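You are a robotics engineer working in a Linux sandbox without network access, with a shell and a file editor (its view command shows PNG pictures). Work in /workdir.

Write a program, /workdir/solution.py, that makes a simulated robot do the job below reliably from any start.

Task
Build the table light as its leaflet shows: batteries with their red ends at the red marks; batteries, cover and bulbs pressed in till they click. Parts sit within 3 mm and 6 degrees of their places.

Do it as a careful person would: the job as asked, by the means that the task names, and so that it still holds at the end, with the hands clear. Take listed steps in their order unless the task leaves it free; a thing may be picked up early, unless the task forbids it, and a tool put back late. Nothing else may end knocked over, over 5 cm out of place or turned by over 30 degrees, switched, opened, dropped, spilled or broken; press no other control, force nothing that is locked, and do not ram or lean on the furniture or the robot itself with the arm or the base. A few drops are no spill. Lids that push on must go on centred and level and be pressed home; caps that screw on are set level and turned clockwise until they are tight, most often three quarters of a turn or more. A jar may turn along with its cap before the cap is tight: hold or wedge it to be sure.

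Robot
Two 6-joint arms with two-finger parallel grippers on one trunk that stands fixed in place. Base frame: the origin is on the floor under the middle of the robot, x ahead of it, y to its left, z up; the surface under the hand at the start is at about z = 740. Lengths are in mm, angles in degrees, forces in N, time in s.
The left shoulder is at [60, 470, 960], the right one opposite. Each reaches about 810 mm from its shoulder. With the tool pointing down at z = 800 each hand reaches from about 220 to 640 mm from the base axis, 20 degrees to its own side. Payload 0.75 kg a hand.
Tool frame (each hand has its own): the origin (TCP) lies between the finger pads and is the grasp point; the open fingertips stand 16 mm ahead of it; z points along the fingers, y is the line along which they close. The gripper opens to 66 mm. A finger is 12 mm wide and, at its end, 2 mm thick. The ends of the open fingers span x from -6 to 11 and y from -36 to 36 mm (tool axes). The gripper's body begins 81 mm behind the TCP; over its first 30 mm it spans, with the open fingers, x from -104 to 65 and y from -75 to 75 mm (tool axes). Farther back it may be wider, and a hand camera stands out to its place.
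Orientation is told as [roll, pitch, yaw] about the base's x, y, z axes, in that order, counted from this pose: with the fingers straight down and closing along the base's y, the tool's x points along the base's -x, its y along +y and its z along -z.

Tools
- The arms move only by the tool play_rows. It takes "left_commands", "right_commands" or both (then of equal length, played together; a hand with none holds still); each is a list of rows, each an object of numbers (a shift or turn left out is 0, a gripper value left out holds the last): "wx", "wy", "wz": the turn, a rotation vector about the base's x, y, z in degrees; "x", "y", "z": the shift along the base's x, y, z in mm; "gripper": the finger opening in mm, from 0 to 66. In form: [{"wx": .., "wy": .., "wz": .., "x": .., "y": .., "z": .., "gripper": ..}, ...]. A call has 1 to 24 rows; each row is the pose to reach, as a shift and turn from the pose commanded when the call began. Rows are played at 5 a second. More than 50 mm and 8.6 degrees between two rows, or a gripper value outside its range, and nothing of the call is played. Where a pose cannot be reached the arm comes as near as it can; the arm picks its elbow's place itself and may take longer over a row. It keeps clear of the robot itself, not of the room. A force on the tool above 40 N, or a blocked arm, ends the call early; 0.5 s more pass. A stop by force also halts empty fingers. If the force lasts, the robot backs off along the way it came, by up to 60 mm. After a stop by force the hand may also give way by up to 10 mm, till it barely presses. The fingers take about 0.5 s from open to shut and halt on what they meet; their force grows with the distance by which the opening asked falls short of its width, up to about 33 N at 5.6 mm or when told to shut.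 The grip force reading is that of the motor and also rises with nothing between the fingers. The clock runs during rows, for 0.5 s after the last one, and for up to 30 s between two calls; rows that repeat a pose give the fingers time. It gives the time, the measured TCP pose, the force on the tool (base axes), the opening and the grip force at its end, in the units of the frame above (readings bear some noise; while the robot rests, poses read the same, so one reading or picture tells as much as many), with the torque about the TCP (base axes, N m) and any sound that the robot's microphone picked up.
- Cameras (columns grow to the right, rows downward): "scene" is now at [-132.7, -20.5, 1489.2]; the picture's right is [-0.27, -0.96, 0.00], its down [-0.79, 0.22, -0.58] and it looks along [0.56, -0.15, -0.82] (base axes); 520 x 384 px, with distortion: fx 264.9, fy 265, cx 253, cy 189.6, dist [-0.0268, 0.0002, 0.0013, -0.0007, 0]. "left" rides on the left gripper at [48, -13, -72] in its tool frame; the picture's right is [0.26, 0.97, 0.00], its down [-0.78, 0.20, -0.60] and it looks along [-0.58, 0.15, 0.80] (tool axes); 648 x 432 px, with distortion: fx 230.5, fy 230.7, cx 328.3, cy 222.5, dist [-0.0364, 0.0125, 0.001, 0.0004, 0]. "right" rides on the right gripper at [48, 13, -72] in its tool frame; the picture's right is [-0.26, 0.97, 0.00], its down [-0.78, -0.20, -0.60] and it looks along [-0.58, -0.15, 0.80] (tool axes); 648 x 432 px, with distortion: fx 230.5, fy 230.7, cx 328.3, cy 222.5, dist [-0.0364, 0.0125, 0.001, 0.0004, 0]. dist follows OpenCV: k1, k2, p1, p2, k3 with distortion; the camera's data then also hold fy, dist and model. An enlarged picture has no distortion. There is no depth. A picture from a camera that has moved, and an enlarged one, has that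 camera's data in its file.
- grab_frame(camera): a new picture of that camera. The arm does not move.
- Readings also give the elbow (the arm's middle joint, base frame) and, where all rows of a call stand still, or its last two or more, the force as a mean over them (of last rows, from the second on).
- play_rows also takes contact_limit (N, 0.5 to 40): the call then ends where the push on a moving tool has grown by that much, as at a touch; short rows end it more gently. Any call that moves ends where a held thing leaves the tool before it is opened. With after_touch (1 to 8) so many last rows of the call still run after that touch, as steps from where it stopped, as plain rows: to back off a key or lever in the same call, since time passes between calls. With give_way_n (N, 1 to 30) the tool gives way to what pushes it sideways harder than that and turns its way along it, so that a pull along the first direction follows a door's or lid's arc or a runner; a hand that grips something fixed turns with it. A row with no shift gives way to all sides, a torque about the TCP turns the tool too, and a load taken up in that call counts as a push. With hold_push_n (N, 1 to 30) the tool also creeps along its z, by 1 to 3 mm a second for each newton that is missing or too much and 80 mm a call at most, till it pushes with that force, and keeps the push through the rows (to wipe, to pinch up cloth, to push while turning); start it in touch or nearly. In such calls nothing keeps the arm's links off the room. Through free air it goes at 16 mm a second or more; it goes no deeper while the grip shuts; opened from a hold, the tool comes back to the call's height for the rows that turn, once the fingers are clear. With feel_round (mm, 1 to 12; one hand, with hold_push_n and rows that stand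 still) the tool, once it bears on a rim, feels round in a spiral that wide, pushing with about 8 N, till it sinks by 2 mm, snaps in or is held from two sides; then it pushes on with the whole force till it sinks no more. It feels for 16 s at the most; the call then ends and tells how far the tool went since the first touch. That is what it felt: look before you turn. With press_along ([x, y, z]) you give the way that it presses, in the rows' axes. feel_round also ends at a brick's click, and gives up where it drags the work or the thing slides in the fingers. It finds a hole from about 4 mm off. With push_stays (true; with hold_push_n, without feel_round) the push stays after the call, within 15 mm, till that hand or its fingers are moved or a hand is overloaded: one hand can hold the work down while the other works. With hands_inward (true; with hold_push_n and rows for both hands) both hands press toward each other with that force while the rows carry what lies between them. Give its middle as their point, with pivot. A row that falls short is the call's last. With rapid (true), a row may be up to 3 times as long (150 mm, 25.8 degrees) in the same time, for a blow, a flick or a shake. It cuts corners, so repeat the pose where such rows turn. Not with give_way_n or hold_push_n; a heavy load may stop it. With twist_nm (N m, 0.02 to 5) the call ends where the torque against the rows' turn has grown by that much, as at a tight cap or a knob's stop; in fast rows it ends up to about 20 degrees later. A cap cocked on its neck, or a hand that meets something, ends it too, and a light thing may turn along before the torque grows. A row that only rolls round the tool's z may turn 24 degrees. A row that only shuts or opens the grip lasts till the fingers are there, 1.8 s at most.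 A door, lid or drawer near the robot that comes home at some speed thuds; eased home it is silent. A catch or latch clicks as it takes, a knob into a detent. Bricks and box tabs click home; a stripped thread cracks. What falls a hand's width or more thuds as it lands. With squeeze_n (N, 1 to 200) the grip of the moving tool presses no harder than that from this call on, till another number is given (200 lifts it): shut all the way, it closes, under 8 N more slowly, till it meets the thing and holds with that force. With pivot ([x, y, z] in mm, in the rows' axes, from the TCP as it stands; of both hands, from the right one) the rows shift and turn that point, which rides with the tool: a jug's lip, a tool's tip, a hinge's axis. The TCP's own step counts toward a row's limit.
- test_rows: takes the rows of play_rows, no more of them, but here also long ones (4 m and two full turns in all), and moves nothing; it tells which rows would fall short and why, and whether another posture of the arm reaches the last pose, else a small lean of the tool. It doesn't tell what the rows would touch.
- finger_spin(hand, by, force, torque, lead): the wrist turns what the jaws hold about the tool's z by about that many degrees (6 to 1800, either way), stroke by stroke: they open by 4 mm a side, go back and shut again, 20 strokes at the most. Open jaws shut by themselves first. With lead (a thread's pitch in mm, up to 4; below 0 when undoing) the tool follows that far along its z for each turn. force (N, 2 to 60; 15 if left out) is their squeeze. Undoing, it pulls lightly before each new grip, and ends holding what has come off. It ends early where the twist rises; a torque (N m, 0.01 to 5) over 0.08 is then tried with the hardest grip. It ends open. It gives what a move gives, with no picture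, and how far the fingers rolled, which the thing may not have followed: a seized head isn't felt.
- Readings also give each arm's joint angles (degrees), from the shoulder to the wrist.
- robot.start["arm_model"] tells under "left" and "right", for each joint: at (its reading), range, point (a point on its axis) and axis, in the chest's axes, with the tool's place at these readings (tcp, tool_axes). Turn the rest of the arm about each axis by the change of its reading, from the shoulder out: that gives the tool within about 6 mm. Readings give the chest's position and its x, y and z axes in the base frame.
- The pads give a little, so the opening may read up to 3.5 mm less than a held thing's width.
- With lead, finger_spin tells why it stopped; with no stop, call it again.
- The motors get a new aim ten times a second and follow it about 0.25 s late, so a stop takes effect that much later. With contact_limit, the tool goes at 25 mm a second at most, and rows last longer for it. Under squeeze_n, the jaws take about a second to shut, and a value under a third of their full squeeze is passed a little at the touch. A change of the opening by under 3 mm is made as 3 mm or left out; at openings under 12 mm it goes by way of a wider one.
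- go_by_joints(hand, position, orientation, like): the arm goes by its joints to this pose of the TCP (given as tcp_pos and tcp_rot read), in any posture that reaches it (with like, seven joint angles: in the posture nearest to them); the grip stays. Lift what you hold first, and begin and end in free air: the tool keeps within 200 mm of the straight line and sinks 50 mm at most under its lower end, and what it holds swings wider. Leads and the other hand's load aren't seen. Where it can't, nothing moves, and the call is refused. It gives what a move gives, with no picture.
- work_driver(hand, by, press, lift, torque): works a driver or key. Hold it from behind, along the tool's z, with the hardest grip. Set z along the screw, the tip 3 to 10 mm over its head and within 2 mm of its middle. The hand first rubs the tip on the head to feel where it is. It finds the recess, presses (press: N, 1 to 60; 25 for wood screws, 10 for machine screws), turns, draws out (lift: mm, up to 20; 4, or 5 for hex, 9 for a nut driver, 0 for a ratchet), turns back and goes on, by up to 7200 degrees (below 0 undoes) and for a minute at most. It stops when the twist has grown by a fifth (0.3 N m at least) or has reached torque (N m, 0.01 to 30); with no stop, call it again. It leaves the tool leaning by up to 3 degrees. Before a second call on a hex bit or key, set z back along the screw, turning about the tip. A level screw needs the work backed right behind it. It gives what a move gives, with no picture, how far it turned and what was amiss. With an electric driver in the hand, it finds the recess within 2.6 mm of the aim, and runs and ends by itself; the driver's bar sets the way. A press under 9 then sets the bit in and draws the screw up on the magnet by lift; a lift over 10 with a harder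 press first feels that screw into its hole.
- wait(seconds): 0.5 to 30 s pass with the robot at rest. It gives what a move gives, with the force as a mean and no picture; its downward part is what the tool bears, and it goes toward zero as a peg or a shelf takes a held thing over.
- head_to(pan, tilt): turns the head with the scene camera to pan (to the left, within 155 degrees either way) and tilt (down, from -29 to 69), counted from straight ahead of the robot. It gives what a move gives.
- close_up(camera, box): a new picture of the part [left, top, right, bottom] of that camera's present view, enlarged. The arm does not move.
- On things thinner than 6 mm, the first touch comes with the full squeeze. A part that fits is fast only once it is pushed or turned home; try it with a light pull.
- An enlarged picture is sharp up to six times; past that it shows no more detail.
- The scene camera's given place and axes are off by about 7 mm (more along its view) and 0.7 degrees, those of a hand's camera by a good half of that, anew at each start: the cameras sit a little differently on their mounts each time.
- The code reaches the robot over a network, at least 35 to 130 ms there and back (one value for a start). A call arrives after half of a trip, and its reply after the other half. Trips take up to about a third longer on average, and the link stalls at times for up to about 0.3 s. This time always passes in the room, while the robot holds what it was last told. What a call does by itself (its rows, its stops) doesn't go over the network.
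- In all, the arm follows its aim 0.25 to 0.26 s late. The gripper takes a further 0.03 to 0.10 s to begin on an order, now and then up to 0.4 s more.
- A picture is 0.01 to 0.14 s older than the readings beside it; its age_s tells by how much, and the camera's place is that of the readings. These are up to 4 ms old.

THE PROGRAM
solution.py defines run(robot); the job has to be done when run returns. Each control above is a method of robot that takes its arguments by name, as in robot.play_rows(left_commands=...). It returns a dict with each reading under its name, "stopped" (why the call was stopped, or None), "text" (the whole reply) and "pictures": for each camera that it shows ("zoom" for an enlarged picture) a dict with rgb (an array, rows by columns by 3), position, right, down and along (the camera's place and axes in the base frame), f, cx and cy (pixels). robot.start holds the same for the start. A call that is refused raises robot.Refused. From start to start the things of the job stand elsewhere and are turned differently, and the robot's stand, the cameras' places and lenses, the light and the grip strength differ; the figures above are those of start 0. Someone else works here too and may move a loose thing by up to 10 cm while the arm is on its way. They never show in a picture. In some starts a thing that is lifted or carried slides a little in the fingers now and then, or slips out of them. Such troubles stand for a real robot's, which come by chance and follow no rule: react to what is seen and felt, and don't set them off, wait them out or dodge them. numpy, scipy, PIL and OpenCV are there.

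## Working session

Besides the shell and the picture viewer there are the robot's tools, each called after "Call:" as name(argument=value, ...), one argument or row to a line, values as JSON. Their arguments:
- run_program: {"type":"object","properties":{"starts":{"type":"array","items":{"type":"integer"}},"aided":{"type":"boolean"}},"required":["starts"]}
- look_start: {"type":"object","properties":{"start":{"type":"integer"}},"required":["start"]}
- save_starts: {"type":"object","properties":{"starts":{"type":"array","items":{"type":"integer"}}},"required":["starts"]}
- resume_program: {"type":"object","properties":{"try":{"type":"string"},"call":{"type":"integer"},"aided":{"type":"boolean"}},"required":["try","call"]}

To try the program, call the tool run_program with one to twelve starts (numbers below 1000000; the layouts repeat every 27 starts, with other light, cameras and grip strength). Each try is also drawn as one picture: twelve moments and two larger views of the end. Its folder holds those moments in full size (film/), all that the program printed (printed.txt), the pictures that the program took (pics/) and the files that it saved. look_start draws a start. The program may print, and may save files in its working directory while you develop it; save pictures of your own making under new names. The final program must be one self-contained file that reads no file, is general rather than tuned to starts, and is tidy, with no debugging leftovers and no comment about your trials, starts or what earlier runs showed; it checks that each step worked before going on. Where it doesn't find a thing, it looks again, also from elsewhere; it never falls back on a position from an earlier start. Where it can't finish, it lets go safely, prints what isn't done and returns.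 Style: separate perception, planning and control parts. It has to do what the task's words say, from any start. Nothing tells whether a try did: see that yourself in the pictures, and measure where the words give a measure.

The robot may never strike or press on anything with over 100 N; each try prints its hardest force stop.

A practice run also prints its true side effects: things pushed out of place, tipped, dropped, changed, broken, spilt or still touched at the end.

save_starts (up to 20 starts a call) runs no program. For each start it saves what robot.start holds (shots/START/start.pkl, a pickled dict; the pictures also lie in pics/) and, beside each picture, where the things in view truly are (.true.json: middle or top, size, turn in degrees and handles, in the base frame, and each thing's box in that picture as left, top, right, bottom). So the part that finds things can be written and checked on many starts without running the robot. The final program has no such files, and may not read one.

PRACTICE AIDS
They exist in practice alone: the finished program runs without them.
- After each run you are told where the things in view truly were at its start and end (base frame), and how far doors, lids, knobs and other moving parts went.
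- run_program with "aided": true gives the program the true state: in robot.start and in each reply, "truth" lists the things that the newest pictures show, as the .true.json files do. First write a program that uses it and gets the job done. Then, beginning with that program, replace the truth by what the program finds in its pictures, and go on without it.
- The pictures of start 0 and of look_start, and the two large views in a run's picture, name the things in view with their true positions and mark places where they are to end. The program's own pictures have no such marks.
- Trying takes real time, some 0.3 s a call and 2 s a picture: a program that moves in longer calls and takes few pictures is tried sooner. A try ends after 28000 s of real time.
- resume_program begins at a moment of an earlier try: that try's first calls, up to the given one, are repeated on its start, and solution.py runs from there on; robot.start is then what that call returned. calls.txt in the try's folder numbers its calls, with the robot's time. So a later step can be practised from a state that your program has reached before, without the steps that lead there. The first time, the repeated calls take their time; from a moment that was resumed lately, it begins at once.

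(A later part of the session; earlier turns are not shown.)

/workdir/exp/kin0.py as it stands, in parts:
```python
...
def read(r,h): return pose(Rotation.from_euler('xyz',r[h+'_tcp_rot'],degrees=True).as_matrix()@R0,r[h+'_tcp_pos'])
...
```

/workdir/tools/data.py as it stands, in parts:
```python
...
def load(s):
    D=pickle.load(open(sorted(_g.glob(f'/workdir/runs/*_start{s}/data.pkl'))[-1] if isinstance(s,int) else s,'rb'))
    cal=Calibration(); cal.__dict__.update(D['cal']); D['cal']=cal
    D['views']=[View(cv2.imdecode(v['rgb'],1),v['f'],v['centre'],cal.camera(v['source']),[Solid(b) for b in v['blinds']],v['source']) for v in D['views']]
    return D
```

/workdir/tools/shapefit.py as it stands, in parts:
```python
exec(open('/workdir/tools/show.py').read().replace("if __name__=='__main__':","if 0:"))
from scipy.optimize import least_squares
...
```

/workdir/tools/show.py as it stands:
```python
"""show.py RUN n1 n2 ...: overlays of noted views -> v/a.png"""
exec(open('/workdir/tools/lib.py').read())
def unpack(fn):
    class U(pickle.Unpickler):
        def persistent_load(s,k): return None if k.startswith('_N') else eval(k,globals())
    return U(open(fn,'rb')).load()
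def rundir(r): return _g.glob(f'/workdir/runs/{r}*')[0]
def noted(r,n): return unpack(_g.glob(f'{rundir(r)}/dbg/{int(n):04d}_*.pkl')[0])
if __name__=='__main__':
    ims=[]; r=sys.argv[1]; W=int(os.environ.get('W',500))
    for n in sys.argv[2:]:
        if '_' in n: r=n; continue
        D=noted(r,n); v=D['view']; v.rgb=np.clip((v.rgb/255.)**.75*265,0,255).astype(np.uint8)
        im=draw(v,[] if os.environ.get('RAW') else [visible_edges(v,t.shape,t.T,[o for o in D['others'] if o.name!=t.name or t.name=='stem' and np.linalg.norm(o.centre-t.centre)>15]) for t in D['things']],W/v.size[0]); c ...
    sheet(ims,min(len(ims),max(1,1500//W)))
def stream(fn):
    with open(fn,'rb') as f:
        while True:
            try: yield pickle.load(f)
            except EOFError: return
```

View /workdir/v/a.png

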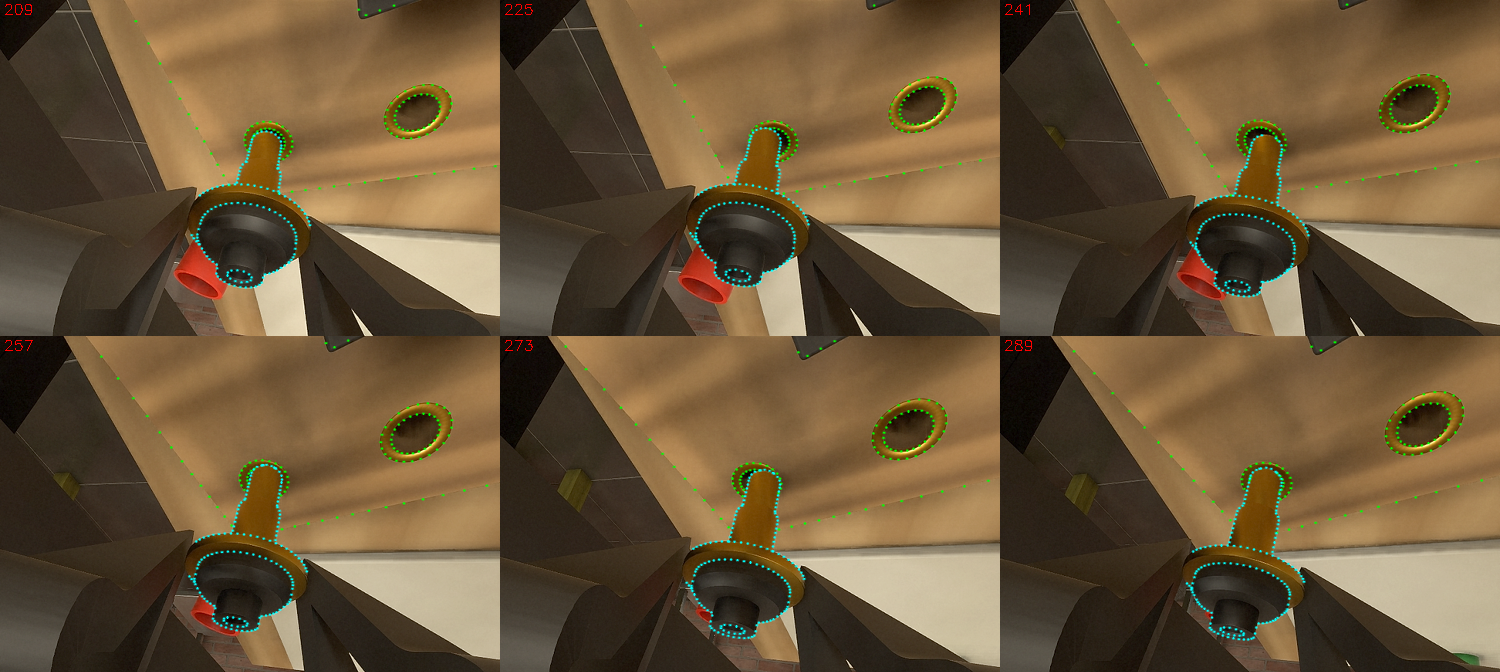

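```bash
cd /workdir && cat exp/tiny.py exp/tiny2.py; ls runs/016_start8 runs/016_start8/dbg | head -30; python3 - <<'E'
exec(open('/workdir/tools/show.py').read().replace("__name__=='__main__'","False"))
C=list(stream(rundir('019')+'/dbg/calls.pkl'))
for c in C[195:199]: print(c)
E
```

```text
def _run(robot):
    c=Calibration(); a=Arm(robot,'left',c); L=[]; a.reset_to(np.array([57.,40,72,10,65,60]))
    def go(tag,d,w):
        g=a.aim+d; a.play([g+w*np.eye(6)[5],g]); L.append((tag+str(w),a.aim.copy(),a.q.copy(),np.delete(a.reply['left_joint angles'],2),a.force))
    for w in (.7,1.2):
      for k in range(2): go('zero',0,w)
      for j in (1,2,4):
        e=np.eye(6)[j]; go('pre',1.5*e,w)
        for k in range(6): go(f'up{j}_',.12*e,w)
        for k in range(7): go(f'dn{j}_',-(.3 if j<4 else .12)*e,w)
    pickle.dump(L,open('L.pkl','wb'))
def _run(robot):
    c=Calibration(); a=Arm(robot,'left',c); L=[]; a.reset_to(np.array([57.,40,72,10,65,60])); T=[forward('left',a.aim)]
    def go(tag,*tw):
        rows=[dict(zip(("x","y","z","wx","wy","wz"),np.array(t,float).tolist())) for t in tw]
        a.take(robot.play_rows(left_commands=rows)); T[0]=twist_pose(np.array(tw[-1],float),T[0][:3,3])@T[0]
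        L.append((tag,inverse('left',T[0]),a.q.copy(),T[0].copy()))
    ax=links('left',a.aim)[2][4]; e=np.eye(6)
    for k in range(10): go('x',.6*e[0],.6*e[0])
    for k in range(8): go('z',.6*e[2],.6*e[2])
    for k in range(16): go('r5',np.r_[0,0,0,.15*ax],np.r_[0,0,0,.15*ax])
    for k in range(12): go('wz',.2*e[5],.2*e[5])
    for k in range(12): go('wx',.2*e[3],.2*e[3])
    for k in range(6): go('loop',6*e[2],0*e[2],0*e[2])
    for k in range(6): go('loopr',np.r_[0,0,0,2*ax],0*e[2],0*e[2])
    for k in range(6): go('far',(-1)**k*20*e[2],(-1)**k*20*e[2])
    pickle.dump(L,open('L.pkl','wb'))
runs/016_start8:
L.pkl
calls.txt
dbg
film
film.png
pics
printed.txt
solution.py

runs/016_start8/dbg:
calls.pkl
(283, 'play_rows', {'left_commands': [{'x': 0.35472143687002244, 'y': -1.8971119781127683, 'z': 4.4497585610643, 'wx': -0.5128800136503762, 'wy': -0.19040570404339116, 'wz': 0.10570970347383375}, {'x': 0.6868361299331696, 'y': -3.7629926847320334, 'z': 8.92154507742157, 'wx': -1.0265443558410339, 'wy': -0.37907148736417107, 'wz': 0.21046678934863539}, {'x': 0.9963025611186822, 'y': -5.5973753253577385, 'z': 13.415032507190858, 'wx': -1.5409861118008343, 'wy': -0.5659969727089714, 'wz': 0.31426814343168546}]}, {'stopped': None, 'text': "time: 340.1\nleft_tcp_pos: [276.7, -29.6, 824.1]\nleft_tcp_rot: [-5.6, -31.0, -108.8]\nleft_ft_force: [0.6, -3.1, 2.8]\nleft_wrist_torque: [-0.07, 0.07, -0.02]\nleft_width: 37.6\nleft_finger_force: 33.1\nleft_joint angles: [56.8, 39.1, 0.0, 83.2, 37.9, 48.8, -76.8]\nleft_elbow: [188.8, 273.2, 1154.8]\nright_tcp_pos: [202.3, -637.9, 1086.4]\nright_tcp_rot: [0.0, -0.6, -50.4]\nright_ft_force: [-0.3, -0.3, -0.1]\nright_wrist_torque: [-0.02, -0.01, 0.05]\nright_width: 35.1\nright_finger_force: 0.1\nright_joint angles: [-49.7, -26.4, 0.0, 110.5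, 0.0, 95.4, 0.6]\nright_elbow: [7.9, -408.8, 1255.0]\nleft joints allow a turn about the tool's z of: [90.0, -250.0]\nchest position: [0.0, 0.1, 960.0]\nchest axes: [[1.0, 0.0, 0.0], [0.0, 1.0, 0.0], [0.0, 0.0, 1.0]]\nhead pan, tilt: [0.0, 52.0]", 'time': 340.1, 'left_tcp_pos': [276.7, -29.6, 824.1], 'left_tcp_rot': [-5.6, -31.0, -108.8], 'left_ft_force': [0.6, -3.1, 2.8], 'left_wrist_torque': [-0.07, 0.07, -0.02], 'left_width': 37.6, 'left_finger_force': 33.1, 'left_joint angles': [56.8, 39.1, 0.0, 83.2, 37.9, 48.8, -76.8], 'left_elbow': [188.8, 273.2, 1154.8], 'right_tcp_pos': [202.3, -637.9, 1086.4], 'right_tcp_rot': [0.0, -0.6, -50.4], 'right_ft_force': [-0.3, -0.3, -0.1], 'right_wrist_torque': [-0.02, -0.01, 0.05], 'right_width': 35.1, 'right_finger_force': 0.1, 'right_joint angles': [-49.7, -26.4, 0.0, 110.5, 0.0, 95.4, 0.6], 'right_elbow': [7.9, -408.8, 1255.0], "left joints allow a turn about the tool's z of": [90.0, -250.0], 'chest position': [0.0, 0.1, 960.0], 'chest axes': [[1.0, 0.0, 0.0], [0.0, 1.0, 0.0], [0.0, 0.0, 1.0]], 'head pan, tilt': [0.0, 52.0]})
(285, 'play_rows', {'left_commands': [{'x': 2.5003482864242983, 'y': -2.1921279945994314, 'z': 13.14219320576035, 'wx': -0.7074714988123937, 'wy': -0.3774467999499546, 'wz': 0.1265677050105872}]}, {'stopped': None, 'text': "time: 341.1\nleft_tcp_pos: [276.3, -29.2, 826.4]\nleft_tcp_rot: [-5.8, -30.7, -108.5]\nleft_ft_force: [3.0, -4.7, -3.0]\nleft_wrist_torque: [0.01, -0.08, 0.01]\nleft_width: 37.6\nleft_finger_force: 32.9\nleft_joint angles: [56.8, 38.8, 0.0, 83.2, 37.4, 49.2, -76.1]\nleft_elbow: [188.0, 273.9, 1156.0]\nright_tcp_pos: [202.3, -637.9, 1086.4]\nright_tcp_rot: [0.1, -0.6, -50.4]\nright_ft_force: [0.5, -0.8, -0.2]\nright_wrist_torque: [-0.01, 0.01, 0.06]\nright_width: 35.1\nright_finger_force: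 0.1\nright_joint angles: [-49.7, -26.4, 0.0, 110.5, 0.0, 95.4, 0.6]\nright_elbow: [7.9, -408.8, 1255.0]\nleft joints allow a turn about the tool's z of: [100.0, -250.0]\nchest position: [0.0, 0.1, 960.0]\nchest axes: [[1.0, 0.0, 0.0], [0.0, 1.0, 0.0], [0.0, 0.0, 1.0]]\nhead pan, tilt: [0.0, 52.0]", 'time': 341.1, 'left_tcp_pos': [276.3, -29.2, 826.4], 'left_tcp_rot': [-5.8, -30.7, -108.5], 'left_ft_force': [3.0, -4.7, -3.0], 'left_wrist_torque': [0.01, -0.08, 0.01], 'left_width': 37.6, 'left_finger_force': 32.9, 'left_joint angles': [56.8, 38.8, 0.0, 83.2, 37.4, 49.2, -76.1], 'left_elbow': [188.0, 273.9, 1156.0], 'right_tcp_pos': [202.3, -637.9, 1086.4], 'right_tcp_rot': [0.1, -0.6, -50.4], 'right_ft_force': [0.5, -0.8, -0.2], 'right_wrist_torque': [-0.01, 0.01, 0.06], 'right_width': 35.1, 'right_finger_force': 0.1, 'right_joint angles': [-49.7, -26.4, 0.0, 110.5, 0.0, 95.4, 0.6], 'right_elbow': [7.9, -408.8, 1255.0], "left joints allow a turn about the tool's z of": [100.0, -250.0], 'chest position': [0.0, 0.1, 960.0], 'chest axes': [[1.0, 0.0, 0.0], [0.0, 1.0, 0.0], [0.0, 0.0, 1.0]], 'head pan, tilt': [0.0, 52.0]})
(286, 'play_rows', {'left_commands': [{'x': -1.541872759439002, 'y': 1.9102557456983718, 'z': 2.1173565715091627, 'wx': -0.08400075636058203, 'wy': -0.8199771179892041, 'wz': -2.2680440992224096}, {'x': -1.541872759439002, 'y': 1.9102557456983718, 'z': 2.1173565715091627, 'wx': -0.08400075636058203, 'wy': -0.8199771179892041, 'wz': -2.2680440992224096}]}, {'stopped': None, 'text': "time: 342.1\nleft_tcp_pos: [275.1, -27.0, 829.6]\nleft_tcp_rot: [-5.0, -30.4, -110.8]\nleft_ft_force: [3.1, -4.9, -3.1]\nleft_wrist_torque: [-0.02, 0.01, 0.15]\nleft_width: 37.6\nleft_finger_force: 33.2\nleft_joint angles: [56.8, 38.4, 0.0, 83.2, 36.8, 50.1, -77.4]\nleft_elbow: [187.0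, 275.0, 1157.9]\nright_tcp_pos: [202.3, -637.9, 1086.4]\nright_tcp_rot: [0.1, -0.6, -50.4]\nright_ft_force: [0.2, -0.9, 0.2]\nright_wrist_torque: [0.03, -0.02, 0.02]\nright_width: 35.1\nright_finger_force: 0.0\nright_joint angles: [-49.7, -26.4, 0.0, 110.5, 0.0, 95.4, 0.6]\nright_elbow: [7.9, -408.8, 1255.0]\nleft joints allow a turn about the tool's z of: [90.0, -250.0]\nchest position: [0.0, 0.1, 960.0]\nchest axes: [[1.0, 0.0, 0.0], [0.0, 1.0, 0.0], [0.0, 0.0, 1.0]]\nhead pan, tilt: [0.0, 52.0]", 'time': 342.1, 'left_tcp_pos': [275.1, -27.0, 829.6], 'left_tcp_rot': [-5.0, -30.4, -110.8], 'left_ft_force': [3.1, -4.9, -3.1], 'left_wrist_torque': [-0.02, 0.01, 0.15], 'left_width': 37.6, 'left_finger_force': 33.2, 'left_joint angles': [56.8, 38.4, 0.0, 83.2, 36.8, 50.1, -77.4], 'left_elbow': [187.0, 275.0, 1157.9], 'right_tcp_pos': [202.3, -637.9, 1086.4], 'right_tcp_rot': [0.1, -0.6, -50.4], 'right_ft_force': [0.2, -0.9, 0.2], 'right_wrist_torque': [0.03, -0.02, 0.02], 'right_width': 35.1, 'right_finger_force': 0.0, 'right_joint angles': [-49.7, -26.4, 0.0, 110.5, 0.0, 95.4, 0.6], 'right_elbow': [7.9, -408.8, 1255.0], "left joints allow a turn about the tool's z of": [90.0, -250.0], 'chest position': [0.0, 0.1, 960.0], 'chest axes': [[1.0, 0.0, 0.0], [0.0, 1.0, 0.0], [0.0, 0.0, 1.0]], 'head pan, tilt': [0.0, 52.0]})
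(287, 'play_rows', {'left_commands': [{'x': -0.8512531735736957, 'y': -1.1557289875728358, 'z': 0.8998781081866127, 'wx': -0.030004916247661283, 'wy': 0.997101499970637, 'wz': 1.252211067964193}, {'x': -0.8512531735736957, 'y': -1.1557289875728358, 'z': 0.8998781081866127, 'wx': -0.030004916247661283, 'wy': 0.997101499970637, 'wz': 1.252211067964193}]}, {'stopped': None, 'text': "time: 343.0\nleft_tcp_pos: [274.5, -28.6, 831.0]\nleft_tcp_rot: [-5.4, -31.0, -110.1]\nleft_ft_force: [3.0, -5.8, -3.8]\nleft_wrist_torque: [0.02, 0.01, -0.11]\nleft_width: 37.6\nleft_finger_force: 32.5\nleft_joint angles: [56.8, 38.3, 0.0, 83.2, 37.5, 50.0, -77.4]\nleft_elbow: [187.0, 275.0, 1157.9]\nright_tcp_pos: [202.3, -637.9, 1086.4]\nright_tcp_rot: [0.1, -0.6, -50.4]\nright_ft_force: [-0.1, 0.1, 0.9]\nright_wrist_torque: [-0.02, -0.01, 0.0]\nright_width: 35.1\nright_finger_force: 0.1\nright_joint angles: [-49.7, -26.4, 0.0, 110.5, 0.0, 95.4, 0.6]\nright_elbow: [7.9, -408.8, 1255.0]\nleft joints allow a turn about the tool's z of: [90.0, -250.0]\nchest position: [0.0, 0.1, 960.0]\nchest axes: [[1.0, 0.0, 0.0], [0.0, 1.0, 0.0], [0.0, 0.0, 1.0]]\nhead pan, tilt: [0.0, 52.0]", 'time': 343.0, 'left_tcp_pos': [274.5, -28.6, 831.0], 'left_tcp_rot': [-5.4, -31.0, -110.1], 'left_ft_force': [3.0, -5.8, -3.8], 'left_wrist_torque': [0.02, 0.01, -0.11], 'left_width': 37.6, 'left_finger_force': 32.5, 'left_joint angles': [56.8, 38.3, 0.0, 83.2, 37.5, 50.0, -77.4], 'left_elbow': [187.0, 275.0, 1157.9], 'right_tcp_pos': [202.3, -637.9, 1086.4], 'right_tcp_rot': [0.1, -0.6, -50.4], 'right_ft_force': [-0.1, 0.1, 0.9], 'right_wrist_torque': [-0.02, -0.01, 0.0], 'right_width': 35.1, 'right_finger_force': 0.1, 'right_joint angles': [-49.7, -26.4, 0.0, 110.5, 0.0, 95.4, 0.6], 'right_elbow': [7.9, -408.8, 1255.0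], "left joints allow a turn about the tool's z of": [90.0, -250.0], 'chest position': [0.0, 0.1, 960.0], 'chest axes': [[1.0, 0.0, 0.0], [0.0, 1.0, 0.0], [0.0, 0.0, 1.0]], 'head pan, tilt': [0.0, 52.0]})
```

```bash
cd /workdir && cat > /tmp/t2.py <<'E'
exec(open('/workdir/tools/show.py').read().replace("__name__=='__main__'","False"))
np.set_printoptions(precision=2,suppress=True,linewidth=250,formatter={'float':lambda x:f'{x:5.2f}' if abs(x)>1e-9 else '    .'})
L=pickle.load(open(rundir('016')+'/L.pkl','rb'))
print(len(L[0]))
p=None
for l in L:
    tag,a,q=l[:3]
    if p is not None: print(f'{tag:6s}','da',a-p[1],'dq',q-p[2],'lag',a-q)
    p=l
E
python3 /tmp/t2.py
```

```text
4
x      da [-0.06  0.07 -0.12 -0.00  0.06 -0.05] dq [-0.00  0.05 -0.18 -0.03 -0.01  0.02] lag [-0.10 -0.42 -1.05  0.29  0.07  0.17]
x      da [-0.06  0.07 -0.12 -0.00  0.06 -0.05] dq [ 0.00  0.03 -0.08 -0.00  0.05  0.01] lag [-0.16 -0.39 -1.08  0.29  0.08  0.11]
x      da [-0.06  0.07 -0.12 -0.00  0.06 -0.05] dq [-0.02  0.04 -0.12  0.06  0.12 -0.02] lag [-0.20 -0.35 -1.08  0.23  0.03  0.09]
x      da [-0.06  0.07 -0.12 -0.00  0.06 -0.05] dq [-0.00  0.19 -0.22 -0.00  0.01  0.00] lag [-0.25 -0.48 -0.99  0.23  0.09  0.04]
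x      da [-0.06  0.07 -0.12 -0.00  0.06 -0.04] dq [-0.01  0.01 -0.04 -0.00  0.01 -0.00] lag [-0.29 -0.43 -1.07  0.23  0.14 -0.00]
x      da [-0.06  0.07 -0.12 -0.00  0.07 -0.04] dq [-0.01  0.01 -0.01 -0.00  0.00 -0.01] lag [-0.34 -0.37 -1.18  0.23  0.21 -0.04]
x      da [-0.06  0.07 -0.12 -0.00  0.07 -0.04] dq [-0.06  0.07 -0.12  0.00  0.12  0.03] lag [-0.33 -0.38 -1.19  0.22  0.16 -0.12]
x      da [-0.06  0.07 -0.12 -0.00  0.07 -0.04] dq [-0.04  0.24 -0.28 -0.01  0.05 -0.02] lag [-0.35 -0.55 -1.03  0.23  0.17 -0.14]
x      da [-0.06  0.07 -0.12 -0.00  0.07 -0.04] dq [-0.08  0.03 -0.07  0.03  0.13  0.01] lag [-0.32 -0.51 -1.09  0.20  0.11 -0.20]
z      da [    . -0.05 -0.03 -0.01  0.08  0.02] dq [ 0.03  0.01 -0.05 -0.06  0.03  0.04] lag [-0.35 -0.56 -1.08  0.25  0.16 -0.22]
z      da [    . -0.05 -0.03 -0.01  0.08  0.02] dq [-0.01  0.01 -0.01 -0.00  0.00 -0.01] lag [-0.34 -0.62 -1.10  0.25  0.24 -0.20]
z      da [    . -0.05 -0.04 -0.01  0.08  0.02] dq [-0.02  0.01 -0.02  0.00  0.00 -0.02] lag [-0.32 -0.68 -1.11  0.24  0.32 -0.17]
z      da [    . -0.05 -0.04 -0.01  0.08  0.02] dq [-0.02 -0.03  0.03  0.03 -0.05 -0.03] lag [-0.30 -0.70 -1.18  0.20  0.45 -0.13]
z      da [    . -0.05 -0.04 -0.01  0.08  0.02] dq [-0.03  0.06 -0.06  0.05  0.26 -0.02] lag [-0.27 -0.80 -1.15  0.14  0.27 -0.09]
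z      da [    . -0.05 -0.04 -0.01  0.08  0.02] dq [ 0.02 -0.01 -0.01 -0.06 -0.03  0.03] lag [-0.29 -0.84 -1.18  0.20  0.38 -0.10]
z      da [    . -0.05 -0.04 -0.01  0.08  0.02] dq [-0.02  0.01 -0.10  0.02  0.22 -0.00] lag [-0.27 -0.89 -1.12  0.17  0.24 -0.08]
z      da [    . -0.05 -0.04 -0.01  0.08  0.02] dq [-0.01 -0.02 -0.02 -0.00  0.03 -0.00] lag [-0.26 -0.92 -1.14  0.17  0.30 -0.07]
r5     da [-0.00  0.10 -0.20 -0.01  0.24  0.01] dq [-0.00  0.02 -0.05 -0.00  0.03  0.00] lag [-0.26 -0.83 -1.28  0.16  0.51 -0.06]
r5     da [-0.00  0.10 -0.20 -0.01  0.24  0.01] dq [ 0.02  0.02 -0.46  0.10  0.64 -0.02] lag [-0.29 -0.75 -1.02  0.06  0.11 -0.02]
r5     da [-0.00  0.11 -0.20 -0.01  0.24  0.01] dq [-0.00  0.01 -0.04 -0.00  0.02  0.00] lag [-0.29 -0.65 -1.17  0.05  0.33 -0.01]
r5     da [-0.00  0.11 -0.20 -0.01  0.24  0.01] dq [-0.02  0.10 -0.55 -0.01  0.86 -0.02] lag [-0.27 -0.64 -0.82  0.06 -0.29  0.03]
r5     da [-0.00  0.11 -0.20 -0.01  0.24  0.01] dq [-0.00  0.02 -0.06 -0.00  0.03  0.00] lag [-0.27 -0.56 -0.97  0.05 -0.08  0.04]
r5     da [-0.00  0.11 -0.20 -0.01  0.24  0.01] dq [-0.02 -0.01  0.00  0.03 -0.05 -0.03] lag [-0.25 -0.44 -1.17  0.01  0.22  0.08]
r5     da [-0.00  0.11 -0.20 -0.01  0.24  0.01] dq [-0.00  0.02 -0.03 -0.00 -0.00 -0.00] lag [-0.25 -0.35 -1.34  0.00  0.46  0.09]
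r5     da [-0.00  0.11 -0.20 -0.01  0.24  0.01] dq [-0.01  0.12 -0.21 -0.02  0.52  0.03] lag [-0.25 -0.36 -1.34  0.02  0.19  0.08]
r5     da [-0.00  0.11 -0.20 -0.01  0.24  0.01] dq [-0.00  0.02 -0.06 -0.00  0.03  0.00] lag [-0.25 -0.27 -1.48  0.02  0.40  0.09]
r5     da [-0.00  0.11 -0.20 -0.01  0.24  0.01] dq [-0.01  0.23 -0.43  0.02  0.54  0.02] lag [-0.24 -0.40 -1.26 -0.01  0.10  0.09]
r5     da [-0.00  0.11 -0.20 -0.01  0.24  0.01] dq [ 0.00 -0.03  0.02 -0.03 -0.08  0.00] lag [-0.24 -0.26 -1.49  0.01  0.43  0.10]
r5     da [-0.00  0.11 -0.21 -0.01  0.24  0.01] dq [-0.04  0.30 -0.64  0.00  0.67  0.03] lag [-0.21 -0.45 -1.05  0.00 -0.00  0.09]
r5     da [-0.00  0.11 -0.21 -0.01  0.25  0.01] dq [-0.01  0.04 -0.08 -0.00  0.04 -0.00] lag [-0.20 -0.39 -1.18  0.00  0.20  0.10]
r5     da [-0.00  0.11 -0.21 -0.01  0.25  0.01] dq [-0.00  0.23 -0.48  0.00  0.55  0.06] lag [-0.21 -0.50 -0.90 -0.01 -0.10  0.05]
r5     da [-0.00  0.11 -0.21 -0.01  0.25  0.01] dq [-0.02  0.01 -0.02  0.03 -0.03 -0.02] lag [-0.19 -0.40 -1.09 -0.04  0.18  0.09]
r5     da [-0.00  0.11 -0.21 -0.01  0.25  0.01] dq [ 0.00  0.01 -0.03 -0.02  0.01  0.01] lag [-0.20 -0.30 -1.26 -0.03  0.41  0.09]
wz     da [ 0.00 -0.02  0.04  0.00 -0.05  0.20] dq [ 0.01  0.12 -0.14 -0.06  0.31  0.05] lag [-0.21 -0.44 -1.08  0.03  0.05  0.23]
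wz     da [ 0.00 -0.02  0.04  0.00 -0.05  0.20] dq [-0.01  0.04 -0.09  0.01  0.07  0.07] lag [-0.20 -0.50 -0.95  0.02 -0.07  0.36]
wz     da [ 0.00 -0.02  0.04 -0.00 -0.05  0.20] dq [-0.00  0.02 -0.03 -0.00 -0.00 -0.00] lag [-0.19 -0.54 -0.87  0.02 -0.12  0.55]
wz     da [ 0.00 -0.02  0.04 -0.00 -0.05  0.20] dq [ 0.01  0.28 -0.29  0.03  0.29  0.50] lag [-0.20 -0.84 -0.53 -0.01 -0.46  0.24]
wz     da [ 0.00 -0.02  0.04 -0.00 -0.05  0.20] dq [ 0.02 -0.01 -0.01 -0.06 -0.02  0.03] lag [-0.22 -0.86 -0.48  0.05 -0.49  0.41]
wz     da [ 0.00 -0.02  0.04 -0.00 -0.05  0.20] dq [-0.04  0.02 -0.03 -0.08 -0.54  0.38] lag [-0.18 -0.90 -0.40  0.13  0.01  0.23]
wz     da [ 0.00 -0.02  0.04 -0.00 -0.05  0.20] dq [-0.00  0.00  0.01  0.00 -0.02 -0.00] lag [-0.18 -0.93 -0.37  0.13 -0.03  0.43]
wz     da [ 0.00 -0.02  0.04 -0.00 -0.05  0.20] dq [-0.01  0.01 -0.03 -0.00  0.16  0.50] lag [-0.17 -0.97 -0.30  0.13 -0.24  0.13]
wz     da [ 0.00 -0.02  0.04 -0.00 -0.05  0.20] dq [ 0.00  0.01  0.00  0.00 -0.01 -0.00] lag [-0.17 -1.00 -0.26  0.13 -0.28  0.32]
wz     da [ 0.00 -0.02  0.04 -0.00 -0.05  0.20] dq [-0.02 -0.01  0.02  0.01 -0.01  0.06] lag [-0.15 -1.02 -0.23  0.12 -0.32  0.46]
wz     da [ 0.00 -0.02  0.04 -0.00 -0.05  0.20] dq [-0.03  0.00  0.04  0.20 -0.41  0.21] lag [-0.11 -1.04 -0.22 -0.07  0.03  0.44]
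wz     da [ 0.00 -0.02  0.04 -0.00 -0.05  0.20] dq [-0.01 -0.01  0.04  0.00 -0.03 -0.01] lag [-0.11 -1.05 -0.22 -0.08  0.02  0.65]
wx     da [ 0.04  0.12 -0.23 -0.14  0.26  0.13] dq [ 0.00  0.02 -0.03 -0.03  0.05  0.01] lag [-0.07 -0.96 -0.43 -0.18  0.23  0.76]
wx     da [ 0.04  0.12 -0.23 -0.13  0.27  0.13] dq [ 0.01  0.00  0.01 -0.26  0.56  0.79] lag [-0.03 -0.84 -0.67 -0.05 -0.07  0.10]
wx     da [ 0.04  0.12 -0.23 -0.13  0.27  0.13] dq [    .     .     .     .     .     .] lag [ 0.01 -0.73 -0.91 -0.19  0.20  0.23]
wx     da [ 0.04  0.12 -0.23 -0.13  0.27  0.13] dq [ 0.01 -0.02  0.02 -0.42  0.17  0.03] lag [ 0.04 -0.59 -1.16  0.10  0.30  0.33]
wx     da [ 0.04  0.12 -0.23 -0.13  0.27  0.13] dq [ 0.00  0.20 -0.51  0.02  0.62  0.26] lag [ 0.07 -0.67 -0.89 -0.05 -0.06  0.19]
wx     da [ 0.04  0.12 -0.24 -0.13  0.27  0.12] dq [ 0.00  0.04 -0.07 -0.00  0.02  0.01] lag [ 0.11 -0.59 -1.05 -0.18  0.19  0.31]
wx     da [ 0.04  0.12 -0.24 -0.13  0.27  0.12] dq [-0.01  0.12 -0.26 -0.36  0.18  0.01] lag [ 0.16 -0.59 -1.02  0.05  0.28  0.42]
wx     da [ 0.04  0.12 -0.24 -0.13  0.27  0.12] dq [ 0.01  0.01 -0.02  0.00 -0.00  0.00] lag [ 0.20 -0.48 -1.24 -0.08  0.55  0.54]
wx     da [ 0.04  0.12 -0.24 -0.13  0.27  0.12] dq [ 0.00  0.31 -0.57  0.01  0.80  0.33] lag [ 0.24 -0.67 -0.91 -0.22  0.02  0.32]
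wx     da [ 0.04  0.12 -0.24 -0.13  0.27  0.12] dq [ 0.00 -0.05  0.05 -0.38  0.08  0.13] lag [ 0.28 -0.50 -1.20  0.03  0.21  0.31]
wx     da [ 0.04  0.12 -0.24 -0.13  0.27  0.12] dq [ 0.00  0.04 -0.07 -0.00  0.02  0.01] lag [ 0.31 -0.41 -1.37 -0.09  0.45  0.43]
wx     da [ 0.04  0.12 -0.24 -0.13  0.27  0.12] dq [ 0.02  0.27 -0.55 -0.03  0.58  0.05] lag [ 0.33 -0.56 -1.06 -0.19  0.15  0.49]
loop   da [    .     .     .     .     .     .] dq [ 0.03  0.01 -0.15 -0.01  0.14  0.07] lag [ 0.30 -0.57 -0.91 -0.18  0.01  0.42]
loop   da [    .     .     .     .     .     .] dq [-0.01  0.01 -0.02  0.03 -0.08 -0.01] lag [ 0.31 -0.58 -0.89 -0.21  0.09  0.44]
loop   da [    .     .     .     .     .     .] dq [ 0.03  0.04 -0.05 -0.03  0.08  0.03] lag [ 0.29 -0.62 -0.84 -0.19  0.01  0.41]
loop   da [    .     .     .     .     .     .] dq [-0.00  0.01 -0.05  0.03 -0.02 -0.00] lag [ 0.29 -0.62 -0.79 -0.22  0.02  0.41]
loop   da [    .     .     .     .     .     .] dq [ 0.06 -0.02  0.02 -0.04 -0.12  0.08] lag [ 0.22 -0.61 -0.81 -0.18  0.15  0.34]
loop   da [    .     .     .     .     .     .] dq [ 0.00  0.02 -0.02  0.04  0.11 -0.01] lag [ 0.22 -0.63 -0.79 -0.21  0.04  0.34]
loopr  da [    .     .     .     .     .     .] dq [ 0.06  0.80 -0.90 -0.41  0.22  0.19] lag [ 0.16 -1.43  0.10  0.20 -0.18  0.15]
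loopr  da [    .     .     .     .     .     .] dq [ 0.02  0.17 -0.40  0.07  0.50  0.02] lag [ 0.15 -1.59  0.50  0.13 -0.68  0.13]
loopr  da [    .     .     .     .     .     .] dq [ 0.00  0.01  0.68 -0.03 -0.79  0.21] lag [ 0.14 -1.60 -0.18  0.17  0.10 -0.08]
loopr  da [    .     .     .     .     .     .] dq [-0.00 -0.00 -0.03  0.03  0.17 -0.00] lag [ 0.15 -1.60 -0.15  0.14 -0.07 -0.08]
loopr  da [    .     .     .     .     .     .] dq [-0.02  0.01 -0.11  0.28  0.19 -0.09] lag [ 0.16 -1.61 -0.05 -0.14 -0.25  0.01]
loopr  da [    .     .     .     .     .     .] dq [ 0.01  0.02  0.18 -0.03 -0.33 -0.01] lag [ 0.15 -1.62 -0.23 -0.11  0.08  0.01]
far    da [    . -1.35 -1.48 -0.11  2.80  0.42] dq [ 0.01 -0.93 -0.45 -0.10  2.60  0.03] lag [ 0.14 -2.05 -1.27 -0.13  0.28  0.40]
far    da [    .  1.35  1.48  0.11 -2.80 -0.42] dq [ 0.01 -0.02  0.66 -0.02 -2.77  0.01] lag [ 0.13 -0.68 -0.44  0.00  0.25 -0.03]
far    da [    . -1.35 -1.48 -0.11  2.80  0.42] dq [-0.01 -0.15 -0.07  0.06  2.31 -0.06] lag [ 0.13 -1.88 -1.85 -0.17  0.74  0.45]
far    da [    .  1.35  1.48  0.11 -2.80 -0.42] dq [-0.02 -0.00 -0.02 -0.05 -2.15 -0.01] lag [ 0.15 -0.53 -0.35 -0.01  0.09  0.05]
far    da [    . -1.35 -1.48 -0.11  2.80  0.42] dq [ 0.04  0.01 -0.72  0.02  2.67  0.04] lag [ 0.11 -1.89 -1.11 -0.14  0.22  0.43]
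far    da [    .  1.35  1.48  0.11 -2.80 -0.42] dq [-0.02 -0.02  0.34 -0.03 -2.50  0.01] lag [ 0.14 -0.52  0.03 -0.00 -0.08 -0.00]
```

```bash
cd /workdir && sed -i "s/'016'/sys.argv[1]/" /tmp/t2.py; ls runs/015_start8 runs/017_start8; python3 /tmp/t2.py 017 | head -48
```

```text
runs/015_start8:
L.pkl
calls.txt
dbg
film
film.png
pics
printed.txt
solution.py

runs/017_start8:
L.pkl
calls.txt
dbg
film
film.png
pics
printed.txt
solution.py
5
zero0.7 da [    .     .     .     .     .     .] dq [-0.01  0.01 -0.01 -0.00  0.00 -0.01] lag [ 0.01 -0.69 -0.64  0.04 -0.16 -0.06]
pre0.7 da [    .  1.50     .     .     .     .] dq [-0.01  1.32 -0.02 -0.00  0.03  0.15] lag [ 0.02 -0.51 -0.62  0.04 -0.18 -0.21]
up1_0.7 da [    .  0.12     .     .     .     .] dq [ 0.00  0.17  0.06  0.04  0.16  0.05] lag [ 0.01 -0.56 -0.68 -0.00 -0.35 -0.26]
up1_0.7 da [    .  0.12     .     .     .     .] dq [ 0.01  0.08 -0.03 -0.02 -0.20  0.00] lag [ 0.01 -0.52 -0.65  0.02 -0.15 -0.26]
up1_0.7 da [    .  0.12     .     .     .     .] dq [-0.00 -0.00  0.03  0.01 -0.22 -0.01] lag [ 0.01 -0.40 -0.68  0.01  0.07 -0.24]
up1_0.7 da [    .  0.12     .     .     .     .] dq [-0.00  0.03 -0.05  0.04 -0.13 -0.01] lag [ 0.01 -0.31 -0.63 -0.02  0.20 -0.23]
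up1_0.7 da [    .  0.12     .     .     .     .] dq [-0.01  0.37 -0.06  0.01  0.35 -0.03] lag [ 0.02 -0.56 -0.57 -0.03 -0.15 -0.20]
up1_0.7 da [    .  0.12     .     .     .     .] dq [-0.00  0.13  0.01  0.03  0.01 -0.02] lag [ 0.02 -0.57 -0.58 -0.06 -0.16 -0.18]
dn1_0.7 da [    . -0.30     .     .     .     .] dq [-0.01  0.02 -0.07 -0.16  0.07  0.05] lag [ 0.03 -0.89 -0.51  0.09 -0.23 -0.23]
dn1_0.7 da [    . -0.30     .     .     .     .] dq [-0.01  0.03 -0.06 -0.13  0.07  0.13] lag [ 0.04 -1.22 -0.45  0.23 -0.30 -0.36]
dn1_0.7 da [    . -0.30     .     .     .     .] dq [ 0.03 -0.03  0.03  0.30 -0.06 -0.19] lag [ 0.01 -1.49 -0.48 -0.08 -0.24 -0.17]
dn1_0.7 da [    . -0.30     .     .     .     .] dq [-0.00  0.00 -0.03 -0.00  0.04  0.00] lag [ 0.01 -1.79 -0.45 -0.08 -0.28 -0.17]
dn1_0.7 da [    . -0.30     .     .     .     .] dq [ 0.00 -0.07 -0.02 -0.06 -0.27  0.04] lag [ 0.01 -2.02 -0.43 -0.02 -0.00 -0.22]
dn1_0.7 da [    . -0.30     .     .     .     .] dq [ 0.03 -0.02 -0.02 -0.08  0.40  0.06] lag [-0.02 -2.31 -0.41  0.06 -0.40 -0.27]
dn1_0.7 da [    . -0.30     .     .     .     .] dq [-0.04 -0.58 -0.02  0.05 -0.57 -0.10] lag [ 0.02 -2.02 -0.39  0.01  0.16 -0.17]
pre0.7 da [    .     .  1.50     .     .     .] dq [-0.01 -0.05  1.39  0.04 -0.12  0.03] lag [ 0.03 -1.97 -0.28 -0.03  0.28 -0.20]
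up2_0.7 da [    .     .  0.12     .     .     .] dq [ 0.04 -0.02  0.05 -0.24  0.45  0.13] lag [-0.01 -1.95 -0.21  0.21 -0.16 -0.33]
up2_0.7 da [    .     .  0.12     .     .     .] dq [-0.00 -0.08  0.13  0.01 -0.27 -0.02] lag [-0.01 -1.87 -0.22  0.20  0.11 -0.31]
up2_0.7 da [    .     .  0.12     .     .     .] dq [-0.01  0.06 -0.11  0.13  0.41 -0.05] lag [ 0.00 -1.93  0.02  0.08 -0.30 -0.26]
up2_0.7 da [    .     .  0.12     .     .     .] dq [-0.02 -0.04  0.62 -0.07 -0.73  0.20] lag [ 0.03 -1.88 -0.48  0.14  0.43 -0.46]
up2_0.7 da [    .     .  0.12     .     .     .] dq [ 0.02 -0.03  0.01  0.15  0.54 -0.11] lag [ 0.01 -1.85 -0.37 -0.00 -0.11 -0.35]
up2_0.7 da [    .     .  0.12     .     .     .] dq [ 0.01 -0.02  0.01 -0.06 -0.02  0.03] lag [-0.00 -1.83 -0.26  0.06 -0.08 -0.38]
dn2_0.7 da [    .     . -0.30     .     .     .] dq [ 0.01 -0.01 -0.02  0.01  0.14 -0.07] lag [-0.01 -1.82 -0.54  0.05 -0.22 -0.31]
dn2_0.7 da [    .     . -0.30     .     .     .] dq [-0.00  0.01 -0.02  0.11 -0.15 -0.06] lag [-0.01 -1.83 -0.82 -0.07 -0.07 -0.25]
dn2_0.7 da [    .     . -0.30     .     .     .] dq [-0.03 -0.07 -0.06 -0.14 -0.10 -0.05] lag [ 0.02 -1.77 -1.05  0.07  0.03 -0.20]
dn2_0.7 da [    .     . -0.30     .     .     .] dq [ 0.05 -0.04 -0.73  0.04  0.49  0.04] lag [-0.03 -1.73 -0.63  0.03 -0.46 -0.24]
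dn2_0.7 da [    .     . -0.30     .     .     .] dq [-0.01  0.04 -0.08 -0.03 -0.18  0.20] lag [-0.02 -1.77 -0.85  0.06 -0.28 -0.44]
dn2_0.7 da [    .     . -0.30     .     .     .] dq [ 0.00 -0.02 -0.25  0.15 -0.15 -0.24] lag [-0.02 -1.75 -0.90 -0.09 -0.14 -0.20]
dn2_0.7 da [    .     . -0.30     .     .     .] dq [-0.00 -0.00 -0.38 -0.11  0.04  0.09] lag [-0.02 -1.74 -0.82  0.02 -0.18 -0.29]
pre0.7 da [    .     .     .     .  1.50     .] dq [-0.01 -0.04 -0.03 -0.07  1.23 -0.13] lag [-0.00 -1.71 -0.79  0.08  0.09 -0.16]
up4_0.7 da [    .     .     .     .  0.12     .] dq [ 0.00 -0.04  0.08  0.06  0.27  0.19] lag [-0.01 -1.66 -0.87  0.02 -0.05 -0.34]
up4_0.7 da [    .     .     .     .  0.12     .] dq [ 0.01  0.03 -0.21 -0.02  0.38 -0.03] lag [-0.02 -1.69 -0.66  0.05 -0.32 -0.31]
up4_0.7 da [    .     .     .     .  0.12     .] dq [ 0.00  0.01 -0.07 -0.00  0.05  0.01] lag [-0.02 -1.69 -0.58  0.05 -0.25 -0.32]
up4_0.7 da [    .     .     .     .  0.12     .] dq [-0.01 -0.02 -0.00  0.01  0.02 -0.03] lag [-0.01 -1.67 -0.58  0.04 -0.14 -0.29]
up4_0.7 da [    .     .     .     .  0.12     .] dq [ 0.00 -0.03  0.05  0.04 -0.06  0.09] lag [-0.02 -1.64 -0.63 -0.00  0.04 -0.38]
up4_0.7 da [    .     .     .     .  0.12     .] dq [ 0.01 -0.00 -0.02 -0.01  0.01 -0.06] lag [-0.03 -1.64 -0.61  0.01  0.15 -0.32]
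dn4_0.7 da [    .     .     .     . -0.12     .] dq [-0.00 -0.02 -0.00 -0.00  0.02  0.00] lag [-0.03 -1.61 -0.61  0.01  0.01 -0.32]
dn4_0.7 da [    .     .     .     . -0.12     .] dq [ 0.01 -0.01 -0.02  0.00  0.02  0.01] lag [-0.03 -1.60 -0.59  0.01 -0.12 -0.33]
dn4_0.7 da [    .     .     .     . -0.12     .] dq [ 0.02 -0.03 -0.04 -0.06  0.00  0.04] lag [-0.05 -1.58 -0.55  0.07 -0.25 -0.36]
dn4_0.7 da [    .     .     .     . -0.12     .] dq [-0.00  0.00 -0.05 -0.00  0.07  0.01] lag [-0.05 -1.58 -0.50  0.08 -0.44 -0.37]
dn4_0.7 da [    .     .     .     . -0.12     .] dq [-0.02 -0.04  0.04  0.25 -0.40 -0.11] lag [-0.03 -1.54 -0.54 -0.17 -0.16 -0.26]
dn4_0.7 da [    .     .     .     . -0.12     .] dq [-0.01  0.01 -0.05  0.02  0.18 -0.11] lag [-0.02 -1.55 -0.49 -0.19 -0.46 -0.15]
dn4_0.7 da [    .     .     .     . -0.12     .] dq [ 0.03  0.01 -0.02 -0.38 -0.32  0.04] lag [-0.05 -1.55 -0.46  0.18 -0.27 -0.20]
zero1.2 da [    .     .     .     .     .     .] dq [-0.03 -0.01 -0.02  0.08 -0.46  0.44] lag [-0.02 -1.54 -0.45  0.10  0.19 -0.64]
zero1.2 da [    .     .     .     .     .     .] dq [-0.00 -0.01  0.01  0.08  0.29 -0.22] lag [-0.01 -1.53 -0.45  0.02 -0.10 -0.42]
pre1.2 da [    .  1.50     .     .     .     .] dq [ 0.00  0.45  0.02  0.10  0.08 -0.19] lag [-0.02 -0.49 -0.47 -0.08 -0.17 -0.23]
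up1_1.2 da [    .  0.12     .     .     .     .] dq [ 0.01  0.04  0.11  0.00 -0.52  0.06] lag [-0.03 -0.40 -0.58 -0.08  0.34 -0.29]Exception ignored on flushing sys.stdout:
BrokenPipeError: [Errno 32] Broken pipe
```

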